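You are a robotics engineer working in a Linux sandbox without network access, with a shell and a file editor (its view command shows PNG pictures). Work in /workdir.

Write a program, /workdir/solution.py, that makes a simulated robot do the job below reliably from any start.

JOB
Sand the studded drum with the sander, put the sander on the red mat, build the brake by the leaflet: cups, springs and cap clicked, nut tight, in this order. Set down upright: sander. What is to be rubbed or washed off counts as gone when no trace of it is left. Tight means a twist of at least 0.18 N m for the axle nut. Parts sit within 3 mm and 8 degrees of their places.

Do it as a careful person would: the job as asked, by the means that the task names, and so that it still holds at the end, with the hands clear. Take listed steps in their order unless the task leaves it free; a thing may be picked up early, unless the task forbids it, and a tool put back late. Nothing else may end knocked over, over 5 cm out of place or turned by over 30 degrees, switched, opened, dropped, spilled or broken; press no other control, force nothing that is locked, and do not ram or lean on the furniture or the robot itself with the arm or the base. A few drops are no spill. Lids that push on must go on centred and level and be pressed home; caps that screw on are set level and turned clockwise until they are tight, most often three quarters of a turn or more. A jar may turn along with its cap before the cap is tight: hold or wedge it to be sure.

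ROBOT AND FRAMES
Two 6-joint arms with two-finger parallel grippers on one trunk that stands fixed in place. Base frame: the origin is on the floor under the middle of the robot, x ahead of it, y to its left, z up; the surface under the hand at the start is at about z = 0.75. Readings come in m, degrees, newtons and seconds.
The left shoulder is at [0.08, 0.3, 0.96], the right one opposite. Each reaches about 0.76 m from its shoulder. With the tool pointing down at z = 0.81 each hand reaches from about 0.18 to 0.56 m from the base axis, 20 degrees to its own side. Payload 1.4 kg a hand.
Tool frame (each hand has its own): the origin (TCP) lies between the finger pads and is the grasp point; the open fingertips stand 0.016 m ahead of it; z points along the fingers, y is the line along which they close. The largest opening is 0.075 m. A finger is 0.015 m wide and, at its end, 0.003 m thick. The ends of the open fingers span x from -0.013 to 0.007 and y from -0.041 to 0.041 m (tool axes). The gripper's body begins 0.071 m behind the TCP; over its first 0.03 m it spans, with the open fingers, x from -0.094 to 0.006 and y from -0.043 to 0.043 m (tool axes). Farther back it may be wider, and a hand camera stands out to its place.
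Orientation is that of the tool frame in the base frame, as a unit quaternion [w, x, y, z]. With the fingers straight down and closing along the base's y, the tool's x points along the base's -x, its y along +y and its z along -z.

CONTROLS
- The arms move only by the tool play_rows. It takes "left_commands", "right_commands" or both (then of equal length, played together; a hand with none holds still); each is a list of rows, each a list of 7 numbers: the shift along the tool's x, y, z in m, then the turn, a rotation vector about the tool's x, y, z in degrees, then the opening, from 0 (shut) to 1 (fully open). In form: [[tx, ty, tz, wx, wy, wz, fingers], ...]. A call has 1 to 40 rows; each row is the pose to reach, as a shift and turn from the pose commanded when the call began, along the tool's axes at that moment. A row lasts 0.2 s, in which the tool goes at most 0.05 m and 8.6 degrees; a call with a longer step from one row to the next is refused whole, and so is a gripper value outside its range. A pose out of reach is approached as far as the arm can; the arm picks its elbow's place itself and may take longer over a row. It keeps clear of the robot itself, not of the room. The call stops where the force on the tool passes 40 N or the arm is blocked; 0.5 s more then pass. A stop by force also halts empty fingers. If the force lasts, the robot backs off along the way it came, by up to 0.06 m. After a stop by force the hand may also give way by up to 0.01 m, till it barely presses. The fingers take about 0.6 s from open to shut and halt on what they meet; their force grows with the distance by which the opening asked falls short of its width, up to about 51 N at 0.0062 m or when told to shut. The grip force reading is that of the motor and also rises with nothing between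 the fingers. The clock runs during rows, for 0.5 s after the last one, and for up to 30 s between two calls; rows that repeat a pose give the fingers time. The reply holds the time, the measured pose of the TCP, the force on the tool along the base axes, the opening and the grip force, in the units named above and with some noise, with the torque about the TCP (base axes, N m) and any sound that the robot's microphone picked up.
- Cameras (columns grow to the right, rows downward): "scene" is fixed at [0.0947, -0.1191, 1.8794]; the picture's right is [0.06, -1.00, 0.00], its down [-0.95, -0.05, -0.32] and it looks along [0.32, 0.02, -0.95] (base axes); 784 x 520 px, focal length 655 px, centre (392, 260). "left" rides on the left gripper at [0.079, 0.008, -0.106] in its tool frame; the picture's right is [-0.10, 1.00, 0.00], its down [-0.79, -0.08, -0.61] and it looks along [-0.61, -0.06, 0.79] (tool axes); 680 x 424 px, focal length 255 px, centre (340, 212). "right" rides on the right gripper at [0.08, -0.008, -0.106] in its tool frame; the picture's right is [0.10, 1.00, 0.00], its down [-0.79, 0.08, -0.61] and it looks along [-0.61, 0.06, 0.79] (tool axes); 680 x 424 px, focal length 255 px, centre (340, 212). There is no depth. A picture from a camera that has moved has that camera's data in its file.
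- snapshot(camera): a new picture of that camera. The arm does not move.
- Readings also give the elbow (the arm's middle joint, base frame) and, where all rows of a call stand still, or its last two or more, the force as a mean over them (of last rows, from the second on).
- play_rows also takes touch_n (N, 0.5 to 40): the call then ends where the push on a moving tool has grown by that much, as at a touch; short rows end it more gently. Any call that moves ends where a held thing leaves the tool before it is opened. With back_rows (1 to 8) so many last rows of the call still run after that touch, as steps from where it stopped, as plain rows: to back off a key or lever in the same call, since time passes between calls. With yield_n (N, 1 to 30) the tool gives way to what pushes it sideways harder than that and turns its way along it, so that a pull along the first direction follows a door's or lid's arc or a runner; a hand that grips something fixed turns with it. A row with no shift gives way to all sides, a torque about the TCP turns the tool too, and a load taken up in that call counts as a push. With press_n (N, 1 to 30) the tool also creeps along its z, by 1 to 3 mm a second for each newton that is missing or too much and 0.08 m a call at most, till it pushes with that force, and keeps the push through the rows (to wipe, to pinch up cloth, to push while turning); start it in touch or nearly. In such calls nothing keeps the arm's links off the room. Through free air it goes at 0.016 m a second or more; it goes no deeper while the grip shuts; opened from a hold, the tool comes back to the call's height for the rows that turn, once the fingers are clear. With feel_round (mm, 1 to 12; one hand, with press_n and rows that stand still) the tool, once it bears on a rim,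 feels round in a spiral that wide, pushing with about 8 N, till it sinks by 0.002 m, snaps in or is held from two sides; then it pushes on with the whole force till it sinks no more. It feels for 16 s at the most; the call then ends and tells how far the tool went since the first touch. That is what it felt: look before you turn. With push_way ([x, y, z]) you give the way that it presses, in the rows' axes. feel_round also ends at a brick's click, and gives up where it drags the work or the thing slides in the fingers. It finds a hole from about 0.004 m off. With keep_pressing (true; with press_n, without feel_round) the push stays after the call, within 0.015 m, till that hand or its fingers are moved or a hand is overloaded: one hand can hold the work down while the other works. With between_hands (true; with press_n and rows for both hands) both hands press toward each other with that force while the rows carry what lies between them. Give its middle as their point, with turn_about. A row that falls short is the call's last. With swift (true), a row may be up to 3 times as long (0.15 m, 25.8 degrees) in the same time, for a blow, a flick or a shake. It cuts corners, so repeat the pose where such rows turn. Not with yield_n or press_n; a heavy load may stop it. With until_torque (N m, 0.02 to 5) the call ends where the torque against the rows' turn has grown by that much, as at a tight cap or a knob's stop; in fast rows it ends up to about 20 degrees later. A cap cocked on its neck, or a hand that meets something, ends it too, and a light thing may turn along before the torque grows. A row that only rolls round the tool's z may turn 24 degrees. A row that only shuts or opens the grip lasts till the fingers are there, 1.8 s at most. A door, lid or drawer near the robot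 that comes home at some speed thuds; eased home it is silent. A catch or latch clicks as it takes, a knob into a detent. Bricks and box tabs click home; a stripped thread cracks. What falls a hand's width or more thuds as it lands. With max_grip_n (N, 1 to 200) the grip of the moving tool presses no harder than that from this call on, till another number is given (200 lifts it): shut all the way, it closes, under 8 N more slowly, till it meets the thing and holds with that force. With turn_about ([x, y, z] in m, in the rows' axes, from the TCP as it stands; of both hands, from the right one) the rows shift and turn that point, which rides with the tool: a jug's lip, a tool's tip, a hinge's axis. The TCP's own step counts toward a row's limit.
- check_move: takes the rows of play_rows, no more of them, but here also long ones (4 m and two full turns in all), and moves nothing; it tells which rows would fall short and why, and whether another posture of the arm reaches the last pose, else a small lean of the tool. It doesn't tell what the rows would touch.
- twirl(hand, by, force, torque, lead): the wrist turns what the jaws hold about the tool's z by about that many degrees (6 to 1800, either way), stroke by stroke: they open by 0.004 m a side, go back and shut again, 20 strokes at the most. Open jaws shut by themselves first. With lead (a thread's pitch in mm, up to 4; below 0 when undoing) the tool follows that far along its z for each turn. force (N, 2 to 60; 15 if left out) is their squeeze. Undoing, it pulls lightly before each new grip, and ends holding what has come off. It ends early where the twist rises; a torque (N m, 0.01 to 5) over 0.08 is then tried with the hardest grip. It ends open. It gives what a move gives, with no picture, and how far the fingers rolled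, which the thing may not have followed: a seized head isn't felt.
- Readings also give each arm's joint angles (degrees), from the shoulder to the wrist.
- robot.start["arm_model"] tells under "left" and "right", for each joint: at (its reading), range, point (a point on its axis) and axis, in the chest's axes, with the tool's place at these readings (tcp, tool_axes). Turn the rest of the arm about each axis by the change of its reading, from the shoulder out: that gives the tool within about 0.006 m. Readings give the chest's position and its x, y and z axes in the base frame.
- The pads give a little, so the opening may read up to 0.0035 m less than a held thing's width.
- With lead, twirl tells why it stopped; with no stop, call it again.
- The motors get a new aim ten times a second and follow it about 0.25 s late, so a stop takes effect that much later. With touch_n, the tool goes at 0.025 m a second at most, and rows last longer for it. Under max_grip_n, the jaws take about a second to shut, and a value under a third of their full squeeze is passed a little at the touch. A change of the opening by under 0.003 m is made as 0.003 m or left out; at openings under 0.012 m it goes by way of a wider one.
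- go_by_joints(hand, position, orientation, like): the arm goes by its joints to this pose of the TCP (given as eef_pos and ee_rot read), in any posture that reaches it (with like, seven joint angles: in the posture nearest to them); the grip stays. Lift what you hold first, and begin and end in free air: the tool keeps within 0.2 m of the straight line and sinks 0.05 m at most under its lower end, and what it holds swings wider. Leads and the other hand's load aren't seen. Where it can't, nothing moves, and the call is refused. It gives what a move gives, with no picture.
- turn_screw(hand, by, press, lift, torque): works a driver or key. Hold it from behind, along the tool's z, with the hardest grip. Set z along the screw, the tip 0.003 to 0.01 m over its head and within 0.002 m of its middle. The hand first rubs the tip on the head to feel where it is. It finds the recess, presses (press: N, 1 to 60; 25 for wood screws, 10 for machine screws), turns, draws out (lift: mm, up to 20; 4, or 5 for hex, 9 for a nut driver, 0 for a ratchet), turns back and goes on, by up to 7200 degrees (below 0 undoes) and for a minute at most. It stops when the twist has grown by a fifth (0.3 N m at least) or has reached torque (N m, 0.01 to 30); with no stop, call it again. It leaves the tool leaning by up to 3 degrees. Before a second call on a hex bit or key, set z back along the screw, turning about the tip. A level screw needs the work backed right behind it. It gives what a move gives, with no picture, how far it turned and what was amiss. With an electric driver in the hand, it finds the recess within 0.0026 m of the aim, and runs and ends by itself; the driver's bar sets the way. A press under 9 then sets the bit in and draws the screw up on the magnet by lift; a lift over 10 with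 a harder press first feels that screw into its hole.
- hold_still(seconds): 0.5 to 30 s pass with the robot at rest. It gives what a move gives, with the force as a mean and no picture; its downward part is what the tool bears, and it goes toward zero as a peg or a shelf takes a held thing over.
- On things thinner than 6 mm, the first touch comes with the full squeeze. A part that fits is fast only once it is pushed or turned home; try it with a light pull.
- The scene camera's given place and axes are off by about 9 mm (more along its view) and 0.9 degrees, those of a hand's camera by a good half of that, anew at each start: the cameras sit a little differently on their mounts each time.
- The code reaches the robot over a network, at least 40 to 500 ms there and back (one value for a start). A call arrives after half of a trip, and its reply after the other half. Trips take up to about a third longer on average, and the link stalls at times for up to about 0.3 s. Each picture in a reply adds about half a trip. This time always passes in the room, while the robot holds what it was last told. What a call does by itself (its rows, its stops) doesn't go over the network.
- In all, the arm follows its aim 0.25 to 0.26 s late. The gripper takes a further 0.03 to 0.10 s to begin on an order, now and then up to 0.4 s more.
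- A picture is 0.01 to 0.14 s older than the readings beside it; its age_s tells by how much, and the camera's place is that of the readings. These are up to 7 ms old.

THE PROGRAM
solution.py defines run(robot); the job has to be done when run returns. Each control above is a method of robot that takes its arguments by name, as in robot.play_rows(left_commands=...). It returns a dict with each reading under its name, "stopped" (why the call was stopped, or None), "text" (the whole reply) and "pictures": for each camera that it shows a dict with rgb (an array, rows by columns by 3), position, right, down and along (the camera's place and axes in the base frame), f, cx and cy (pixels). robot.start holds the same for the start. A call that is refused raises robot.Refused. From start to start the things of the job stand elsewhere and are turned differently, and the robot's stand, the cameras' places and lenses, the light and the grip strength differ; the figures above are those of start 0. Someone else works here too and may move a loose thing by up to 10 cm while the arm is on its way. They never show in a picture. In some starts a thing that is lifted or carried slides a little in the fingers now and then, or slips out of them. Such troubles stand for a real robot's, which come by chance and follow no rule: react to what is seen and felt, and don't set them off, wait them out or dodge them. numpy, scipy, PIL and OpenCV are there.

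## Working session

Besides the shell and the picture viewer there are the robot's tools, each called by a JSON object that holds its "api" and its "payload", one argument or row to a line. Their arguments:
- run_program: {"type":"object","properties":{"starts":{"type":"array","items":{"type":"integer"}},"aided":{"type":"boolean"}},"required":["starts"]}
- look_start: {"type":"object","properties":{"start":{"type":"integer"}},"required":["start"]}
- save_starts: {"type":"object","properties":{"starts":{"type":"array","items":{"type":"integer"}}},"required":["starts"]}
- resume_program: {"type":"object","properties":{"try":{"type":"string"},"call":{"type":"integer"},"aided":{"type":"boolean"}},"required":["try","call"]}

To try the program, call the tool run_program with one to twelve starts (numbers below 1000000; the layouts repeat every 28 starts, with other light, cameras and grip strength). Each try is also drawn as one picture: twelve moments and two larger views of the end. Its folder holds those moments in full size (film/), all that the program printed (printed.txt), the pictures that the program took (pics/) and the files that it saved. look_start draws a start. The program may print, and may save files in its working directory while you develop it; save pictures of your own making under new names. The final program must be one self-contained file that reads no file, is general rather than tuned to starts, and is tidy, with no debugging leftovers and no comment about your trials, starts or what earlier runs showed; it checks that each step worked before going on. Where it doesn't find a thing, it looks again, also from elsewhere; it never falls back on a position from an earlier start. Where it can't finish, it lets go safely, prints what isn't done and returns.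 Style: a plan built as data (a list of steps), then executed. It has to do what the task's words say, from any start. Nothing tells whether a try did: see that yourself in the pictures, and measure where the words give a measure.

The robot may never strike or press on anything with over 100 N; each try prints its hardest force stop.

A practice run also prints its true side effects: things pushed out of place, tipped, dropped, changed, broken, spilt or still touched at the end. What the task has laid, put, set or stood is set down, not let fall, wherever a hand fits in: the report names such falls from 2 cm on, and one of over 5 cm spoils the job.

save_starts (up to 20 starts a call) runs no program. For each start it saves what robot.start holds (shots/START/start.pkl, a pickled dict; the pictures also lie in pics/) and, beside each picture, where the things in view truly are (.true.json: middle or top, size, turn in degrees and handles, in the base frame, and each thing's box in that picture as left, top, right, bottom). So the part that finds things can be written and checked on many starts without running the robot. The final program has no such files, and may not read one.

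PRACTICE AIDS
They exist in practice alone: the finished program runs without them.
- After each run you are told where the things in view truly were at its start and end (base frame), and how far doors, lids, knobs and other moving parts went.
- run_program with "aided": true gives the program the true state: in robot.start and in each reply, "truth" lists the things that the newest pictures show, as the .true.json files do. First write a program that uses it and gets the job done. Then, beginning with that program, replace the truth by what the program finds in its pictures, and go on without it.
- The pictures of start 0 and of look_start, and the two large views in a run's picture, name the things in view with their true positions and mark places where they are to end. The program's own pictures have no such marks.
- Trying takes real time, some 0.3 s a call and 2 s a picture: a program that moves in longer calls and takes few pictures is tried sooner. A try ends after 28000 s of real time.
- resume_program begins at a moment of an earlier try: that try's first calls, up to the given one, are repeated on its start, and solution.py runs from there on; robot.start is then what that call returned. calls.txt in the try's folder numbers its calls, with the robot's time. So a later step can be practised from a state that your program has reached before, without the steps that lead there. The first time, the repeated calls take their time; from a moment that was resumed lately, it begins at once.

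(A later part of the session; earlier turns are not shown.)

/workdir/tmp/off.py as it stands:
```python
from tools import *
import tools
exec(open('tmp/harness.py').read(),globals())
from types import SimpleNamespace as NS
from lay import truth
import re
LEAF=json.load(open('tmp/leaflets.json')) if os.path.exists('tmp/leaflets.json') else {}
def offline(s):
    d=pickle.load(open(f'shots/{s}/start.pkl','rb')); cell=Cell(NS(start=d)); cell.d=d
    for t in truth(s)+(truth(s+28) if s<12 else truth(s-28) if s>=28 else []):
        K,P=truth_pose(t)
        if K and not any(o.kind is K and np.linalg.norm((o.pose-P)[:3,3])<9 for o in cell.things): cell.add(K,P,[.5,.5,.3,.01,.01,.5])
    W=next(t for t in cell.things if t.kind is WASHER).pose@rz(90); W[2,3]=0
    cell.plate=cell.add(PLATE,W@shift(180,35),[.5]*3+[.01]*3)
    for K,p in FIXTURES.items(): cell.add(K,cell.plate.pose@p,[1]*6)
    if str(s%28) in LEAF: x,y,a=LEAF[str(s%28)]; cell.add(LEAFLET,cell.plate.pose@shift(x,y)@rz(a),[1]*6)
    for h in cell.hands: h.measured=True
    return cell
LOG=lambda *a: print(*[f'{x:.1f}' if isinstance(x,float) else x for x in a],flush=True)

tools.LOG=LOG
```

```bash
cd /workdir && ls && wc -l src/*.py && cat tmp/b && cat tmp/t84.py && cat tmp/he.py
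```

```text
pics
runs
shots
solution.py
src
start0
tmp
   130 src/a_base.py
   139 src/b_shape.py
   146 src/c_fit.py
    73 src/d_kin.py
    41 src/dev0.py
    25 src/dev1.py
   146 src/e_belief.py
    68 src/f_parts.py
   319 src/g_hand.py
   160 src/h_room.py
   149 src/i_kinds.py
   179 src/j_cell.py
   154 src/k_route.py
   406 src/l_moves.py
   104 src/m_sand.py
   285 src/n_drum.py
    79 src/o_nut.py
   192 src/p_find.py
   210 src/q_survey.py
   280 src/r_job.py
  3285 total
#!/bin/bash
# tmp/b upto [run n]...
cd /workdir; U=$1; shift; R=""; while [ -n "$2" ]; do R="$R('$1',$2),"; shift; shift; done; echo "UPTO=$U; RESUME=[$R]" > tmp/par.py; tmp/build.sh tmp/run17.py tmp/par.py; python tmp/final.py tmp/fin.py; python tmp/lint.py tmp/fin.py
from he import *
import collections,time
R=collections.defaultdict(list); tools.DEBUG=lambda cell,h,pic,things,fit,good: out.append((fit.scores[things.index(h.held)],fit.surprise,good))
tools.LOG=lambda *a: msg.append(a[2])
for c in cases(sys.argv[1],sys.argv[2].split(',')):
    B,th=c.B,c.th; out=[]; msg=[]; x0=B.mean[B.blocks[th]].copy(); t=time.process_time()
    c.cell.look(c.hand,c.things,c.cell.case['reach'],c.pic); P=th.pose; x=B.mean[B.blocks[th]]
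    tl=lean(P); tt=c.T['tilt'] if c.T else np.nan
    dz=apply(P,th.kind.middle)[2]-(c.T['centre'][2]*1000-750) if c.T else np.nan; dt=abs(tl-tt)
    R[th.kind.name].append((out[-1][0],dz,dt,time.process_time()-t,out[-1][2]))
    if dt>2.5 or abs(dz)>2.5 and th.kind not in SHOES or not out[-1][2] or len(sys.argv)>3: print(c.name,th.kind.name,'%.2f s%.0f %d'%out[-1],'dz%.1f L%.0f T%.0f'%(dz,tl,tt),x0[[0,2,3,4]].round(1),x[[0,2,3,4]].round(1),*msg,flush=True)
for k,v in R.items():
    v=np.array(v); print(k,len(v),'score',np.percentile(v[:,0],[10,50,90]),'dz',np.nanpercentile(v[:,1],[10,50,90]),'dt',np.nanpercentile(v[:,2],[50,75,90]),'cpu',v[:,3].mean().round(1),'good',v[:,4].mean().round(2))
from off import *
import off,tools
def cases(pat='*',kinds=None):
    for f in sorted(glob.glob(f'tmp/held/{pat}.pkl'),key=lambda f:(f.rsplit('_',1)[0],int(f.rsplit('_',1)[1][:-4]))):
        try: cell=off.load_state(None,f)
        except Exception as e: continue
        c=cell.case; h=cell.hands[c['side']=='right']
        if kinds and h.held.kind.name not in kinds: continue
        pic=Picture({**c['pic'],'rgb':cv2.imdecode(c['png'],1)}); th=h.held; things=[cell.things[k] for k in c['things']]
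        mid=apply(th.pose,th.kind.middle)
        T=[t for t in c['truth'] or [] if 'centre' in t and th.kind.name.split()[-1] in t['name']]
        T=min(T,key=lambda t:np.linalg.norm(np.array(t['centre'])*1000-BENCH-mid)) if T else None
        eye=inv(h.eye)
        near=[t for t in cell.things if t not in things and pic.shows(apply(eye@t.pose,t.kind.points[::40])).any()]
        hiders=np.concatenate([cell.hiders(h)]+[apply(t.pose,t.kind.shape.faces) for t in near])
        yield NS(name=f"{c['run'][1:3]}_{c['run'][9:]}_{c['n']}",cell=cell,hand=h,pic=pic,th=th,things=things,T=T,hiders=hiders,k=things.index(th),B=cell.belief,file=f)
```

```bash
cd /workdir && cat src/j_cell.py
```

```text
# ---------------------------------------------------------------------------------------------
# The cell: both hands and all known things; looking and travelling.
# ---------------------------------------------------------------------------------------------

# What belongs to the work station, in the plate's frame: two fixtures, and the neighbouring job with its leaflet.
FIXTURES = {RACK: shift(70, 200), STAND: shift(-180, -35)}
KEEP_OUT = np.concatenate([cloud(prism(box(*plan), 0, height, GREY).faces, 8) for plan, height in
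                          (((-150, 40, -900, -540), 145), ((80, 260, -1000, -725), 280))])
ROUND_SPINDLE = cloud(prism(ring(25), DECK, SPINDLE_TOP + 20, GREY).faces, 6)   # kept clear of till a hand is measured
LOOSE_IN_HAND = np.array([0.5, 0.15, 0.5, 1.0, 1.2, 0.7])
SLID_IN_HAND = np.array([3.0, 0.3, 3.0, 2.0, 8.0, 2.0])
SLIPS = np.array([(0, 0, drop, 0, swing, 0) for drop, swing in ((0, -8), (0, 8), (0, -16), (0, 16), (-3, 0), (3, 0), (-6, 0), (6, 0))])
NUDGED = np.array([8.0, 8.0, 0.0, 0.0, 0.0, 6.0])


def unroll(spring, picture, eye, pose, hiders):
    """A coil looks the same however it is rolled: rolls a spring to where its hooks show, and tells whether it did."""
    rolls = np.arange(-180, 180, 6)
    points = apply(inv(eye) @ pose @ rx(rolls), HOOK_LINE).reshape(-1, 3)
    redness = np.log(picture.smooth + 8) @ np.float32(PAINTS["red"])
    on, beside = (picture.sample(picture.project(points[:, None] + np.c_[ring(radius), np.zeros(16)]), redness)
                  for radius in (1.1, 4.5))
    ridges = (np.percentile(on, 85, axis=1) - np.percentile(beside, 65, axis=1)) * 2
    shown = (picture.shows(points) & ~hidden(points, apply(inv(eye), hiders))
             & ~hidden(3 * points, apply(inv(eye) @ pose, SPRING_COIL.faces)))
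    scores = np.where(shown, ridges.clip(0, 1) - 0.3, 0).reshape(len(rolls), -1).sum(1)
    scores = ndimage.uniform_filter1d(scores, 3, mode="wrap")
    if scores.max() > 1 and abs(rolls[scores.argmax()]) > 20: LOG("roll", rolls[scores.argmax()], float(scores.max()), float(scores[np.abs(rolls) < 20].max()), TT(spring))
    if scores.max() < max(scores[np.abs(rolls) < 20].max(), 0.9) + 1.3:
        return False
    spring.base = spring.base @ rx(rolls[scores.argmax()])
    return True


class Watcher:
    """The fixed camera over the bench."""

    side, held, sights, fingers = "scene", None, [], NO_FACES

    def __init__(self, robot, belief):
        self.robot, self.belief, self.told = robot, belief, Picture(robot.start["pictures"]["scene"]).told
        belief.reset("scene", [6.0, 6.0, 10.0, 0.7, 0.7, 0.7])

    def camera(self, x):
        return self.belief.stepped(x, "scene", self.told, self.told)

    @property
    def eye(self):
        return self.camera(self.belief.mean)[0]

    def snapshot(self):
        return Picture(self.robot.snapshot(camera="scene")["pictures"]["scene"])


class Cell:
    def __init__(self, robot):
        self.robot, self.belief = robot, Belief()
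        self.watcher = Watcher(robot, self.belief)
        self.hands = [Hand(robot, self.belief, side) for side in SIDES]
        self.things, self.plate = [], None
        self.fitted, self.clicked = {}, set()   # the thing in each seat; the things that have clicked home
        self.lost, self.setbacks = set(), 0     # the things that have to be found again; the failed tries at this step

    def add(self, kind, pose, sigma):
        self.things.append(Thing(self.belief, kind, pose, sigma))
        return self.things[-1]

    def the(self, kind):
        return next(thing for thing in self.things if thing.kind is kind)

    @property
    def marks(self):
        """What shows where the brake is."""
        return [thing for thing in self.things if thing.kind is DRUM and thing.holder is self.plate] or [self.plate]

    def other(self, hand):
        return self.hands[1 - self.hands.index(hand)]

    def room(self, hand, without=()):
        points = [apply(thing.pose, thing.kind.points) for thing in self.things
                  if thing not in without and not isinstance(thing.holder, Hand)]
        if self.other(hand).stays:
            points.append(self.other(hand).points)
        points.append(apply(self.plate.pose, KEEP_OUT) if self.plate else np.zeros((1, 3)))
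        if self.plate and not hand.measured:
            points.append(apply(self.plate.pose, ROUND_SPINDLE))
        held = hand.held
        load = apply(inv(hand.pose) @ held.pose, held.kind.points[::len(held.kind.points) // 250 + 1]) if held else np.zeros((0, 3))
        return Room(hand, np.concatenate(points), load)

    def travel(self, hand, goal, jaws=None):
        """Goes to a pose by a free way."""
        if not self.other(hand).parked and not self.other(hand).stays:
            self.park(self.other(hand))
        self.move(hand, goal, jaws)

    def move(self, hand, goal, jaws=None):
        opening = hand.opening if jaws is None else max(jaws, hand.opening)
        way = self.room(hand).way(hand.pose, goal, opening)
        if way is None:
            raise NoWay(f"no free way for the {hand.side} hand")
        joints = [hand.joints_for(pose) for pose in way]
        hand.parked = False
        trouble = hand.follow(joints + joints[-1:], jaws)
        LOG("moved", hand.side[0], len(joints), np.abs(hand.joints - joints[-1]).max(), np.linalg.norm((hand.pose - goal)[:3, 3]))
        if trouble or np.abs(hand.joints - joints[-1]).max() > 6:
            raise Failed(f"the {hand.side} hand was held up on its way")

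    def back_off(self, hand, distance):
        hand.go(self.room(hand).clear_of(hand.pose, distance), 12)
        hand.sync()

    def park(self, hand):
        s = SIDES[hand.side]
        self.move(hand, tool_pose([260, s * 580, 220], s * 55, 28))
        hand.parked = True

    def park_all(self):
        for hand in self.hands:
            if not hand.parked:
                self.park(hand)

    def hiders(self, camera):
        """What of the robot may hide things from a camera."""
        return np.concatenate([hand.body if hand is camera else hand.solid for hand in self.hands])

    def follow_slip(self, hand, picture, hiders):
        """A held thing may have slid or swung in the fingers; if so, it starts afresh from where its edges fit best."""
        belief, thing = self.belief, hand.held
        block, sights = belief.blocks[thing], [thing.sight, *hand.sights]
        thing.loosen(LOOSE_IN_HAND)
        unmoved, cov = belief.fit(picture, hand.camera, sights, hiders, 0, SPREADS[1:]), belief.cov.copy()
        if unmoved.scores[0] > 0.75 or unmoved.counts[0] < 15:
            return
        thing.loosen(SLID_IN_HAND)
        fits = [belief.fit(picture, hand.camera, sights, hiders, 0, SPREADS[2:], step @ np.eye(len(cov))[block])
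                for step in [-belief.mean[block], *SLIPS]]
        best, belief.cov = max(fits, key=lambda fit: fit.scores[0] - fit.surprise / 60), cov
        LOG("slip?", thing.kind.name, f"{unmoved.scores[0]:.2f} {best.scores[0]:.2f}", unmoved.mean[block], best.mean[block])
        if best.scores[0] > unmoved.scores[0] + 0.04:
            belief.reset(thing, 2 * LOOSE_IN_HAND, best.mean[block])

    def look(self, hand, things, reach=0, picture=None, least=0.42, spreads=SPREADS, heights=()):
        """Takes a picture and sharpens the belief by it; tells whether the things were where they are thought to be.

        heights: the last of the things is also tried at these, over the place that it was put at.
        """
        picture, eye = picture or hand.snapshot(), inv(hand.eye)
        near = [thing for thing in self.things if thing not in things
                and picture.shows(apply(eye @ thing.pose, thing.kind.points[::40])).any()]
        hiders = np.concatenate([self.hiders(hand)] + [apply(thing.pose, thing.kind.shape.faces) for thing in near])
        if hand.held in things:
            self.follow_slip(hand, picture, np.concatenate([hiders] + [apply(thing.pose, thing.kind.shape.faces)
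                                                                      for thing in things if thing is not hand.held]))

        def fitted(things, reach, limit=8):
            sights = [thing.sight for thing in things] + hand.sights
            lift = np.eye(len(self.belief.mean))[self.belief.blocks[things[-1]]][2]
            fit = max((self.belief.fit(picture, hand.camera, sights, hiders, reach, spreads, lead * lift)
                       for lead in (0, *(heights - lift @ self.belief.mean))),
                      key=lambda fit: fit.scores[len(things) - 1] - fit.surprise / 60)
            if any(unroll(thing, picture, hand.camera(fit.mean)[0], thing.frame(fit.mean)[0], np.r_[hiders, hand.fingers])
                   for thing in things if thing.kind is SPRING):
                fit = self.belief.fit(picture, hand.camera, sights, hiders, reach, spreads)
            good = fit.surprise < limit and all(score > least - (thing is self.plate) * len(self.fitted) / 100 or count < 15
                                                for score, count, thing in zip(fit.scores, fit.counts, things))
            DEBUG(self, hand, picture, things, fit, good)
            return fit, good

        fit, good = fitted(things, reach, 8 if all(thing.holder or thing is self.plate for thing in things) else 5)
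        for loose in things:
            if not good and loose is not self.plate and loose.holder in (None, hand):
                loose.loosen(SLID_IN_HAND if loose.holder else NUDGED)
                fit, good = fitted(sorted(things, key=lambda thing: thing is not loose), max(reach, 16))
        if good:
            self.belief.accept(fit)
        return good
```

```bash
cd /workdir && cat src/a_base.py src/e_belief.py src/c_fit.py
```

```text
import contextlib
import functools
import itertools
from dataclasses import dataclass, replace

import cv2
import numpy as np
from scipy import ndimage
from scipy.optimize import least_squares, linear_sum_assignment
from scipy.spatial import Delaunay, cKDTree
from scipy.spatial.transform import Rotation

# ---------------------------------------------------------------------------------------------
# Poses. Lengths are in mm, angles in degrees; z = 0 is the bench top.
# ---------------------------------------------------------------------------------------------

BENCH = np.array([0.0, 0.0, 750.0])
UP = np.array([0.0, 0.0, 1.0])


def unit(v):
    v = np.asarray(v, float)
    return v / np.maximum(np.linalg.norm(v, axis=-1, keepdims=True), 1e-12)


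def shift(x=0.0, y=0.0, z=0.0):
    pose = np.eye(4)
    pose[:3, 3] = x, y, z
    return pose


def turn(rotvec):
    pose = np.eye(4)
    pose[:3, :3] = Rotation.from_rotvec(rotvec, degrees=True).as_matrix()
    return pose


def _axis_turn(i, j, angle):
    angle = np.radians(angle)
    pose = np.zeros(angle.shape + (4, 4)) + np.eye(4)
    pose[..., i, i] = pose[..., j, j] = np.cos(angle)
    pose[..., j, i] = np.sin(angle)
    pose[..., i, j] = -pose[..., j, i]
    return pose


def rx(angle):
    return _axis_turn(1, 2, angle)


def ry(angle):
    return _axis_turn(2, 0, angle)


def rz(angle):
    return _axis_turn(0, 1, angle)


def inv(pose):
    out = np.eye(4)
    out[:3, :3] = pose[:3, :3].T
    out[:3, 3] = -pose[:3, :3].T @ pose[:3, 3]
    return out


def apply(pose, points):
    """Points moved by a pose, or one list of points by each of many poses."""
    place = pose[:3, 3] if pose.ndim == 2 else pose[..., None, :3, 3]
    return np.asarray(points, float) @ np.swapaxes(pose[..., :3, :3], -1, -2) + place


def step_pose(step):
    """The pose made of a shift (first three numbers) and a rotation vector (last three)."""
    pose = turn(step[3:])
    pose[:3, 3] = step[:3]
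    return pose


def pose_step(pose):
    return np.r_[pose[:3, 3], Rotation.from_matrix(pose[:3, :3]).as_rotvec(degrees=True)]


def adjoint(pose):
    """Maps a small step of a frame, in its own axes, to the same motion in the outer axes."""
    out = np.zeros((6, 6))
    out[:3, :3] = out[3:, 3:] = pose[:3, :3]
    out[:3, 3:] = np.radians(np.cross(pose[:3, 3], pose[:3, :3].T).T)
    return out


def angle_of(x, y):
    return np.degrees(np.arctan2(y, x))


def heading(v):
    return float(angle_of(v[0], v[1]))


def wrap(angle, period=360.0):
    return (angle + period / 2) % period - period / 2


def lean(pose):
    """The angle between a pose's z and the vertical."""
    return float(np.degrees(np.arccos(np.clip(pose[2, 2], -1, 1))))


def twist(first, second):
    """The angle between two poses."""
    return np.linalg.norm(pose_step(inv(first) @ second)[3:])


def along(start, end):
    """A pose at one point whose z points at another."""
    way = unit(np.subtract(end, start))
    return shift(*start) @ rz(heading(way)) @ ry(np.degrees(np.arccos(way[2])))


def arc(radius, first, last, count, centre=(0.0, 0.0)):
    angles = np.radians(np.linspace(first, last, count))
    return np.c_[np.cos(angles), np.sin(angles)] * radius + centre


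def ring(radius, count=16, centre=(0.0, 0.0)):
    return arc(radius, 0, 360, count + 1, centre)[:-1]


def box(x0, x1, y0, y1):
    return np.array([[x0, y0], [x1, y0], [x1, y1], [x0, y1]], float)

# ---------------------------------------------------------------------------------------------
# Belief: one Gaussian over the arms' errors and the things' poses, sharpened by every picture.
# A frame is a function of the unknowns; it gives a pose and that pose's motion for each unknown.
# ---------------------------------------------------------------------------------------------


class Belief:
    def __init__(self):
        self.mean, self.cov, self.blocks = np.zeros(0), np.zeros((0, 0)), {}

    def reset(self, key, sigma, mean=0.0):
        """Forgets a block of unknowns, or makes a new one."""
        if key not in self.blocks:
            self.blocks[key] = slice(len(self.mean), len(self.mean) + len(sigma))
            self.mean, self.cov = np.pad(self.mean, (0, len(sigma))), np.pad(self.cov, (0, len(sigma)))
        self.fade(key, np.zeros(len(sigma)), sigma)
        self.mean[self.blocks[key]] = mean

    def fade(self, key, kept, sigma):
        """Keeps a share of each unknown of a block and adds fresh doubt."""
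        block = self.blocks[key]
        self.mean[block] *= kept
        self.cov[block] *= np.reshape(kept, (-1, 1))
        self.cov[:, block] *= kept
        self.cov[block, block] += np.diag(np.square(sigma))

    def tell(self, slopes, miss, sigma):
        """Takes in that a linear function of the unknowns is larger than thought by miss, give or take sigma."""
        linked = self.cov @ slopes
        gain = linked / (slopes @ linked + sigma ** 2)
        self.mean, self.cov = self.mean + gain * miss, self.cov - np.outer(gain, linked)

    def stepped(self, x, key, pose, pivot, outer=None):
        """The frame at a pose within an outer one, moved by a block's step along and about a pivot's axes."""
        block = self.blocks[key]
        parent, motion = outer(x) if outer else (np.eye(4), np.zeros((6, len(x))))
        motion[:, block] += adjoint(parent @ pivot @ shift(*x[block][:3]))
        return parent @ pivot @ step_pose(x[block]) @ inv(pivot) @ pose, motion

    def slid(self, picture, camera, sight, reach):
        """The unknowns, changed so that a sight lies where its whole outline fits best, within a reach in pixels."""
        (pose,), chain = self.relative(self.mean, camera, [sight])
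        outline = Outline(picture, sight, pose)
        slopes = outline.slopes(pose) @ chain
        offsets = outline.across @ outline.slide(reach)[0]
        return self.mean + self.cov @ np.linalg.solve(slopes.T @ slopes @ self.cov + 30 * np.eye(len(self.mean)), slopes.T @ offsets)

    def fit(self, picture, camera, sights, hiders=NO_FACES, reach=0, spreads=SPREADS, lead=0.0):
        """The belief as it would be after laying the sights on the picture; the search begins a lead from the mean."""
        x = self.slid(picture, camera, sights[0], reach) if reach else self.mean + lead
        size = 7 * len(sights)
        doubt = np.diag(np.concatenate([sight.doubt for sight in sights]) ** 2)
        extra = np.zeros(size)
        for spread in spreads:
            poses, chain = self.relative(x, camera, sights)
            faces = [apply(pose, sight.shape.faces) for sight, pose in zip(sights, poses)]
            fixed = apply(inv(camera(self.mean)[0]), hiders)
            outlines = [Outline(picture, sight, pose, np.concatenate([fixed] + faces[:k] + faces[k + 1:]))
                        .search(2 * spread + 1) for k, (sight, pose) in enumerate(zip(sights, poses))]
            prior = chain @ self.cov @ chain.T + doubt
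            origin = chain @ (x - self.mean)
            all_slopes = [outline.slopes(pose) for outline, pose in zip(outlines, poses)]
            for _ in range(4):
                steps = chain @ (x - self.mean) + extra
                weight, pull, scores = np.zeros((size, size)), np.zeros(size), []
                for k, (outline, slopes) in enumerate(zip(outlines, all_slopes)):
                    block = slice(7 * k, 7 * k + 7)
                    gaps = slopes @ (steps - origin)[block]
                    targets, weights = outline.targets(gaps, spread)
                    scores.append(weights.sum() / max(len(gaps), 1))
                    weights = weights / (1 + spread) ** 2 * 2
                    weight[block, block] = slopes.T @ (slopes * weights[:, None])
                    pull[block] = slopes.T @ (weights * (targets - gaps))
                gain = np.linalg.inv(np.eye(size) + weight @ prior)
                drive = gain @ (pull + weight @ steps)
                x, extra = self.mean + self.cov @ chain.T @ drive, doubt @ drive
        linked = self.cov @ chain.T
        cov = self.cov - linked @ gain @ weight @ linked.T
        return Fit(x, (cov + cov.T) / 2, scores, [len(outline.index) for outline in outlines],
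                   float(np.sqrt(drive @ prior @ drive)))

    @staticmethod
    def relative(x, camera, sights):
        eye, eye_motion = camera(x)
        poses, chain = [], np.zeros((len(sights), 7, len(x)))
        for k, sight in enumerate(sights):
            pose, motion = sight.frame(x)
            poses.append(inv(eye) @ pose)
            chain[k, :6] = adjoint(inv(pose)) @ (motion - eye_motion)
        return poses, chain.reshape(-1, len(x))

    def accept(self, fit):
        self.mean, self.cov = fit.mean, fit.cov


@dataclass
class Fit:
    mean: np.ndarray
    cov: np.ndarray
    scores: list      # for each sight, the share of its edge samples that met an edge
    counts: list      # for each sight, the number of its edge samples in view
    surprise: float   # how far the unknowns moved, in standard deviations


@dataclass
class Sight:
    """A shape that rides on a frame."""
    shape: Shape
    frame: object
    aloft: bool = False   # in a hand, with anything at all behind it

    @property
    def doubt(self):
        """The error of the model itself, as a step and as a swell of the outline in pixels."""
        reach = np.ptp(self.shape.points, axis=0).max() / 2
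        return np.r_[[0.12] * 3, [np.degrees(0.12 / reach)] * 3, 0.25]


class Thing:
    """A thing of some kind; it stands on the bench or rides on a holder (a hand or another thing)."""

    def __init__(self, belief, kind, pose, sigma):
        self.belief, self.kind = belief, kind
        self.put(pose, sigma)

    def put(self, pose, sigma, holder=None, pivot=None):
        """Starts afresh from a pose within the holder, with doubts along and about a pivot's axes."""
        self.base, self.holder = pose, holder
        self.pivot = shift(*apply(pose, self.kind.middle)) if pivot is None else pivot
        self.belief.reset(self, sigma)

    def loosen(self, sigma):
        self.belief.fade(self, np.ones(6), sigma)

    def frame(self, x):
        return self.belief.stepped(x, self, self.base, self.pivot, self.holder and self.holder.frame)

    @property
    def pose(self):
        return self.frame(self.belief.mean)[0]

    @property
    def sight(self):
        return Sight(self.kind.shape, self.frame, getattr(self.holder, "held", None) is self)



# ---------------------------------------------------------------------------------------------
# Pictures, and the matching of shapes to the edges in them.
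# ---------------------------------------------------------------------------------------------

NO_FACES = np.zeros((0, 3, 3))
SPREADS = (5, 3, 2, 1.3, 0.9, 0.7)   # pixels within which edges are sought, round by round


class Picture:
    """A picture with its lens; `told` is the camera's pose as the robot gives it."""

    def __init__(self, data):
        self.rgb = np.ascontiguousarray(data["rgb"])
        self.smooth = cv2.GaussianBlur(self.rgb.astype(np.float32), (0, 0), 0.6)
        self.focal, self.centre = data["f"], np.array([data["cx"] - 0.5, data["cy"] - 0.5])
        self.size = np.array(self.rgb.shape[1::-1])
        self.told = np.eye(4)
        self.told[:3, :3] = Rotation.from_matrix(np.c_[data["right"], data["down"], data["along"]]).as_matrix()
        self.told[:3, 3] = np.array(data["position"]) * 1000 - BENCH
        self.blind = np.zeros(self.rgb.shape[:2], np.uint8)

    def project(self, points):
        """Pixels of points that are given in the camera's frame."""
        return points[..., :2] / np.maximum(points[..., 2:], 1.0) * self.focal + self.centre

    def rays(self, pixels):
        flat = (np.asarray(pixels, float) - self.centre) / self.focal
        return np.concatenate([flat, np.ones_like(flat[..., :1])], -1)

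    def open_at(self, pixels, margin=3):
        inside = (pixels > margin).all(-1) & (pixels < self.size - 1 - margin).all(-1)
        column, row = np.moveaxis(np.clip(np.round(pixels), 0, self.size - 1).astype(int), -1, 0)
        return inside & (self.blind[row, column] == 0)

    def shows(self, points):
        return (points[..., 2] > 20) & self.open_at(self.project(points))

    def sample(self, pixels, image=None):
        grid = np.asarray(pixels, np.float32)
        return cv2.remap(self.smooth if image is None else image, grid[..., 0], grid[..., 1],
                         cv2.INTER_LINEAR, borderMode=cv2.BORDER_REPLICATE)


def hidden(points, faces, slack=2.0):
    """Which points lie behind one of the triangles; all in the camera's frame."""
    out = np.zeros(len(points), bool)
    if not len(points):
        return out
    spots = points[:, :2] / np.maximum(points[:, 2:], 1)
    corners = (faces[..., :2] / np.maximum(faces[..., 2:], 1)).transpose(1, 0, 2)
    faces = faces[((np.minimum.reduce(corners) < spots.max(0)) & (np.maximum.reduce(corners) > spots.min(0))).all(1)]
    normal = np.cross(faces[:, 1] - faces[:, 0], faces[:, 2] - faces[:, 0])
    offset = np.einsum("ij,ij->i", normal, faces[:, 0])
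    front = offset < -1e-6
    faces, normal, offset = faces[front], normal[front], offset[front]
    rays = unit(points).astype(np.float32)
    walls = unit(np.cross(faces, np.roll(faces, -1, 1))).astype(np.float32)
    i, j = np.nonzero((rays @ walls[:, 0].T <= 1e-7) & (rays @ walls[:, 1].T <= 1e-7) & (rays @ walls[:, 2].T <= 1e-7))
    depth = offset[j] / np.minimum(np.einsum("ij,ij->i", rays[i], normal[j]), -1e-9)
    out[i[depth < np.linalg.norm(points[i], axis=1) - slack]] = True
    return out


class Outline:
    """The edge samples of a sight that a picture shows. pose: its shape in the camera's frame."""

    def __init__(self, picture, sight, pose, others=NO_FACES):
        shape, self.aloft = sight.shape, sight.aloft
        index = shape.edges(inv(pose)[:3, 3], sight.aloft)
        index = index[picture.shows(apply(pose, shape.points[index]))]
        index = index[~hidden(apply(pose, shape.points[index]), apply(pose, shape.faces), 2.5)]
        points = apply(pose, shape.points[index])
        pixels = picture.project(points)
        along = picture.project(points + 0.1 * shape.tangents[index] @ pose[:3, :3].T) - pixels
        keep = np.linalg.norm(along, axis=1) * points[:, 2] > 0.02 * picture.focal
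        along = unit(along)
        across = along[:, ::-1] * [1, -1]
        beside = picture.rays(pixels + np.multiply.outer([-1.5, 1.5], across)) * points[:, 2:]
        keep &= ~hidden(beside.reshape(-1, 3), others).reshape(2, -1).any(0)
        self.picture, self.index = picture, index[keep]
        self.points, self.pixels = shape.points[self.index], pixels[keep]
        self.along, self.across = along[keep], across[keep]
        rays, normals = picture.rays(self.pixels), shape.normals[self.index]
        bright = shape.marks[self.index] == 3
        self.crease = (np.einsum("nkj,nj->nk", normals, rays @ pose[:3, :3]) < 0).all(1) & ~bright
        away = normals.sum(1) * np.where(bright[:, None], [1, 1, 0], 1) @ pose[:3, :3].T
        plane = np.cross(rays, np.c_[self.along, np.zeros(len(rays))])
        outward = np.sign(np.einsum("ij,ij->i", plane, away) * np.einsum("ij,ij->i", plane[:, :2], self.across))
        cues = shape.cues[self.index]
        self.cues = np.where(bright[:, None], PALE + cues / 2, cues) * outward[:, None]
        self.swell = outward * ~self.crease

    def contrast(self, change):
        """How much each change of colour across a sample looks like that sample's edge."""
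        signed = np.maximum(np.einsum("nsc,nc->ns", change, self.cues), 0)
        plain = np.abs(change.mean(2))
        tint = np.linalg.norm(change - change.mean(2, keepdims=True), axis=2)
        either = 0.35 * plain + 0.7 * tint
        return np.where(self.crease[:, None], either, np.maximum(signed + 0.1 * plain, self.aloft * either))

    def search(self, reach):
        """Finds the picture's edges within reach across each sample."""
        steps = np.arange(-reach - 1.0, reach + 1.01, 0.5)
        self.offsets = self.strengths = np.zeros((0, 1))
        if len(self.index):
            line = self.pixels[:, None] + steps[:, None] * self.across[:, None]
            profile = sum(self.picture.sample(line + k * self.along[:, None]) for k in (-1.2, 0, 1.2)) / 3
            slope = self.contrast((profile[:, :-2] - profile[:, 2:]) * 120 / (profile.mean((1, 2), keepdims=True) + 20))
            before, peak, after = slope[:, :-2], slope[:, 1:-1], slope[:, 2:]
            crest = (peak > before) & (peak >= after) & (peak > 2)
            self.offsets = steps[2:-2] + 0.25 * (before - after) / np.minimum(before - 2 * peak + after, -1e-6) * crest
            self.strengths = crest * peak / (peak + 8) * 2 * peak / (slope.max(1, keepdims=True) + peak + 1e-6)
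        return self

    def gaps(self, pose, points=None):
        moved = self.picture.project(apply(pose, self.points if points is None else points))
        return np.einsum("ij,ij->i", moved - self.pixels, self.across)

    def targets(self, gaps, spread):
        """For each sample the offset that it is drawn to, and how much it counts."""
        belief = self.strengths * np.exp(-0.5 * ((self.offsets - gaps[:, None]) / spread) ** 2)
        total = belief.sum(1)
        return (belief * self.offsets).sum(1) / (total + 1e-12), total / (total + 0.15)

    def slopes(self, pose):
        """The change of each gap with a small step of the shape in its own frame, and with blur."""
        seen = apply(pose, self.points)
        pull = np.c_[self.across, -np.einsum("ij,ij->i", self.across, seen[:, :2]) / seen[:, 2]]
        pull = pull * self.picture.focal / seen[:, 2:] @ pose[:3, :3]
        return np.c_[pull, np.radians(np.cross(self.points, pull)), self.swell]

    def slide(self, reach, stride=2.0):
        """The shift in pixels at which the whole outline fits best, and how well."""
        if not len(self.index):
            return np.zeros(2), 0.0
        steps = np.arange(-reach, reach + 0.1, stride)
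        shifts = np.stack(np.meshgrid(steps, steps), -1).reshape(-1, 2)
        image = cv2.GaussianBlur(self.picture.smooth, (0, 0), stride * 0.5)
        at = self.pixels[:, None] + shifts
        inner, outer = (self.picture.sample(at + k * stride * self.across[:, None], image) for k in (-1, 1))
        slope = self.contrast((inner - outer) * 120 / ((inner + outer).mean(2, keepdims=True) / 2 + 20))
        scores = np.where(self.picture.open_at(at), slope / (slope + 15), 0.15).mean(0)
        return shifts[scores.argmax()], float(scores.max())
```

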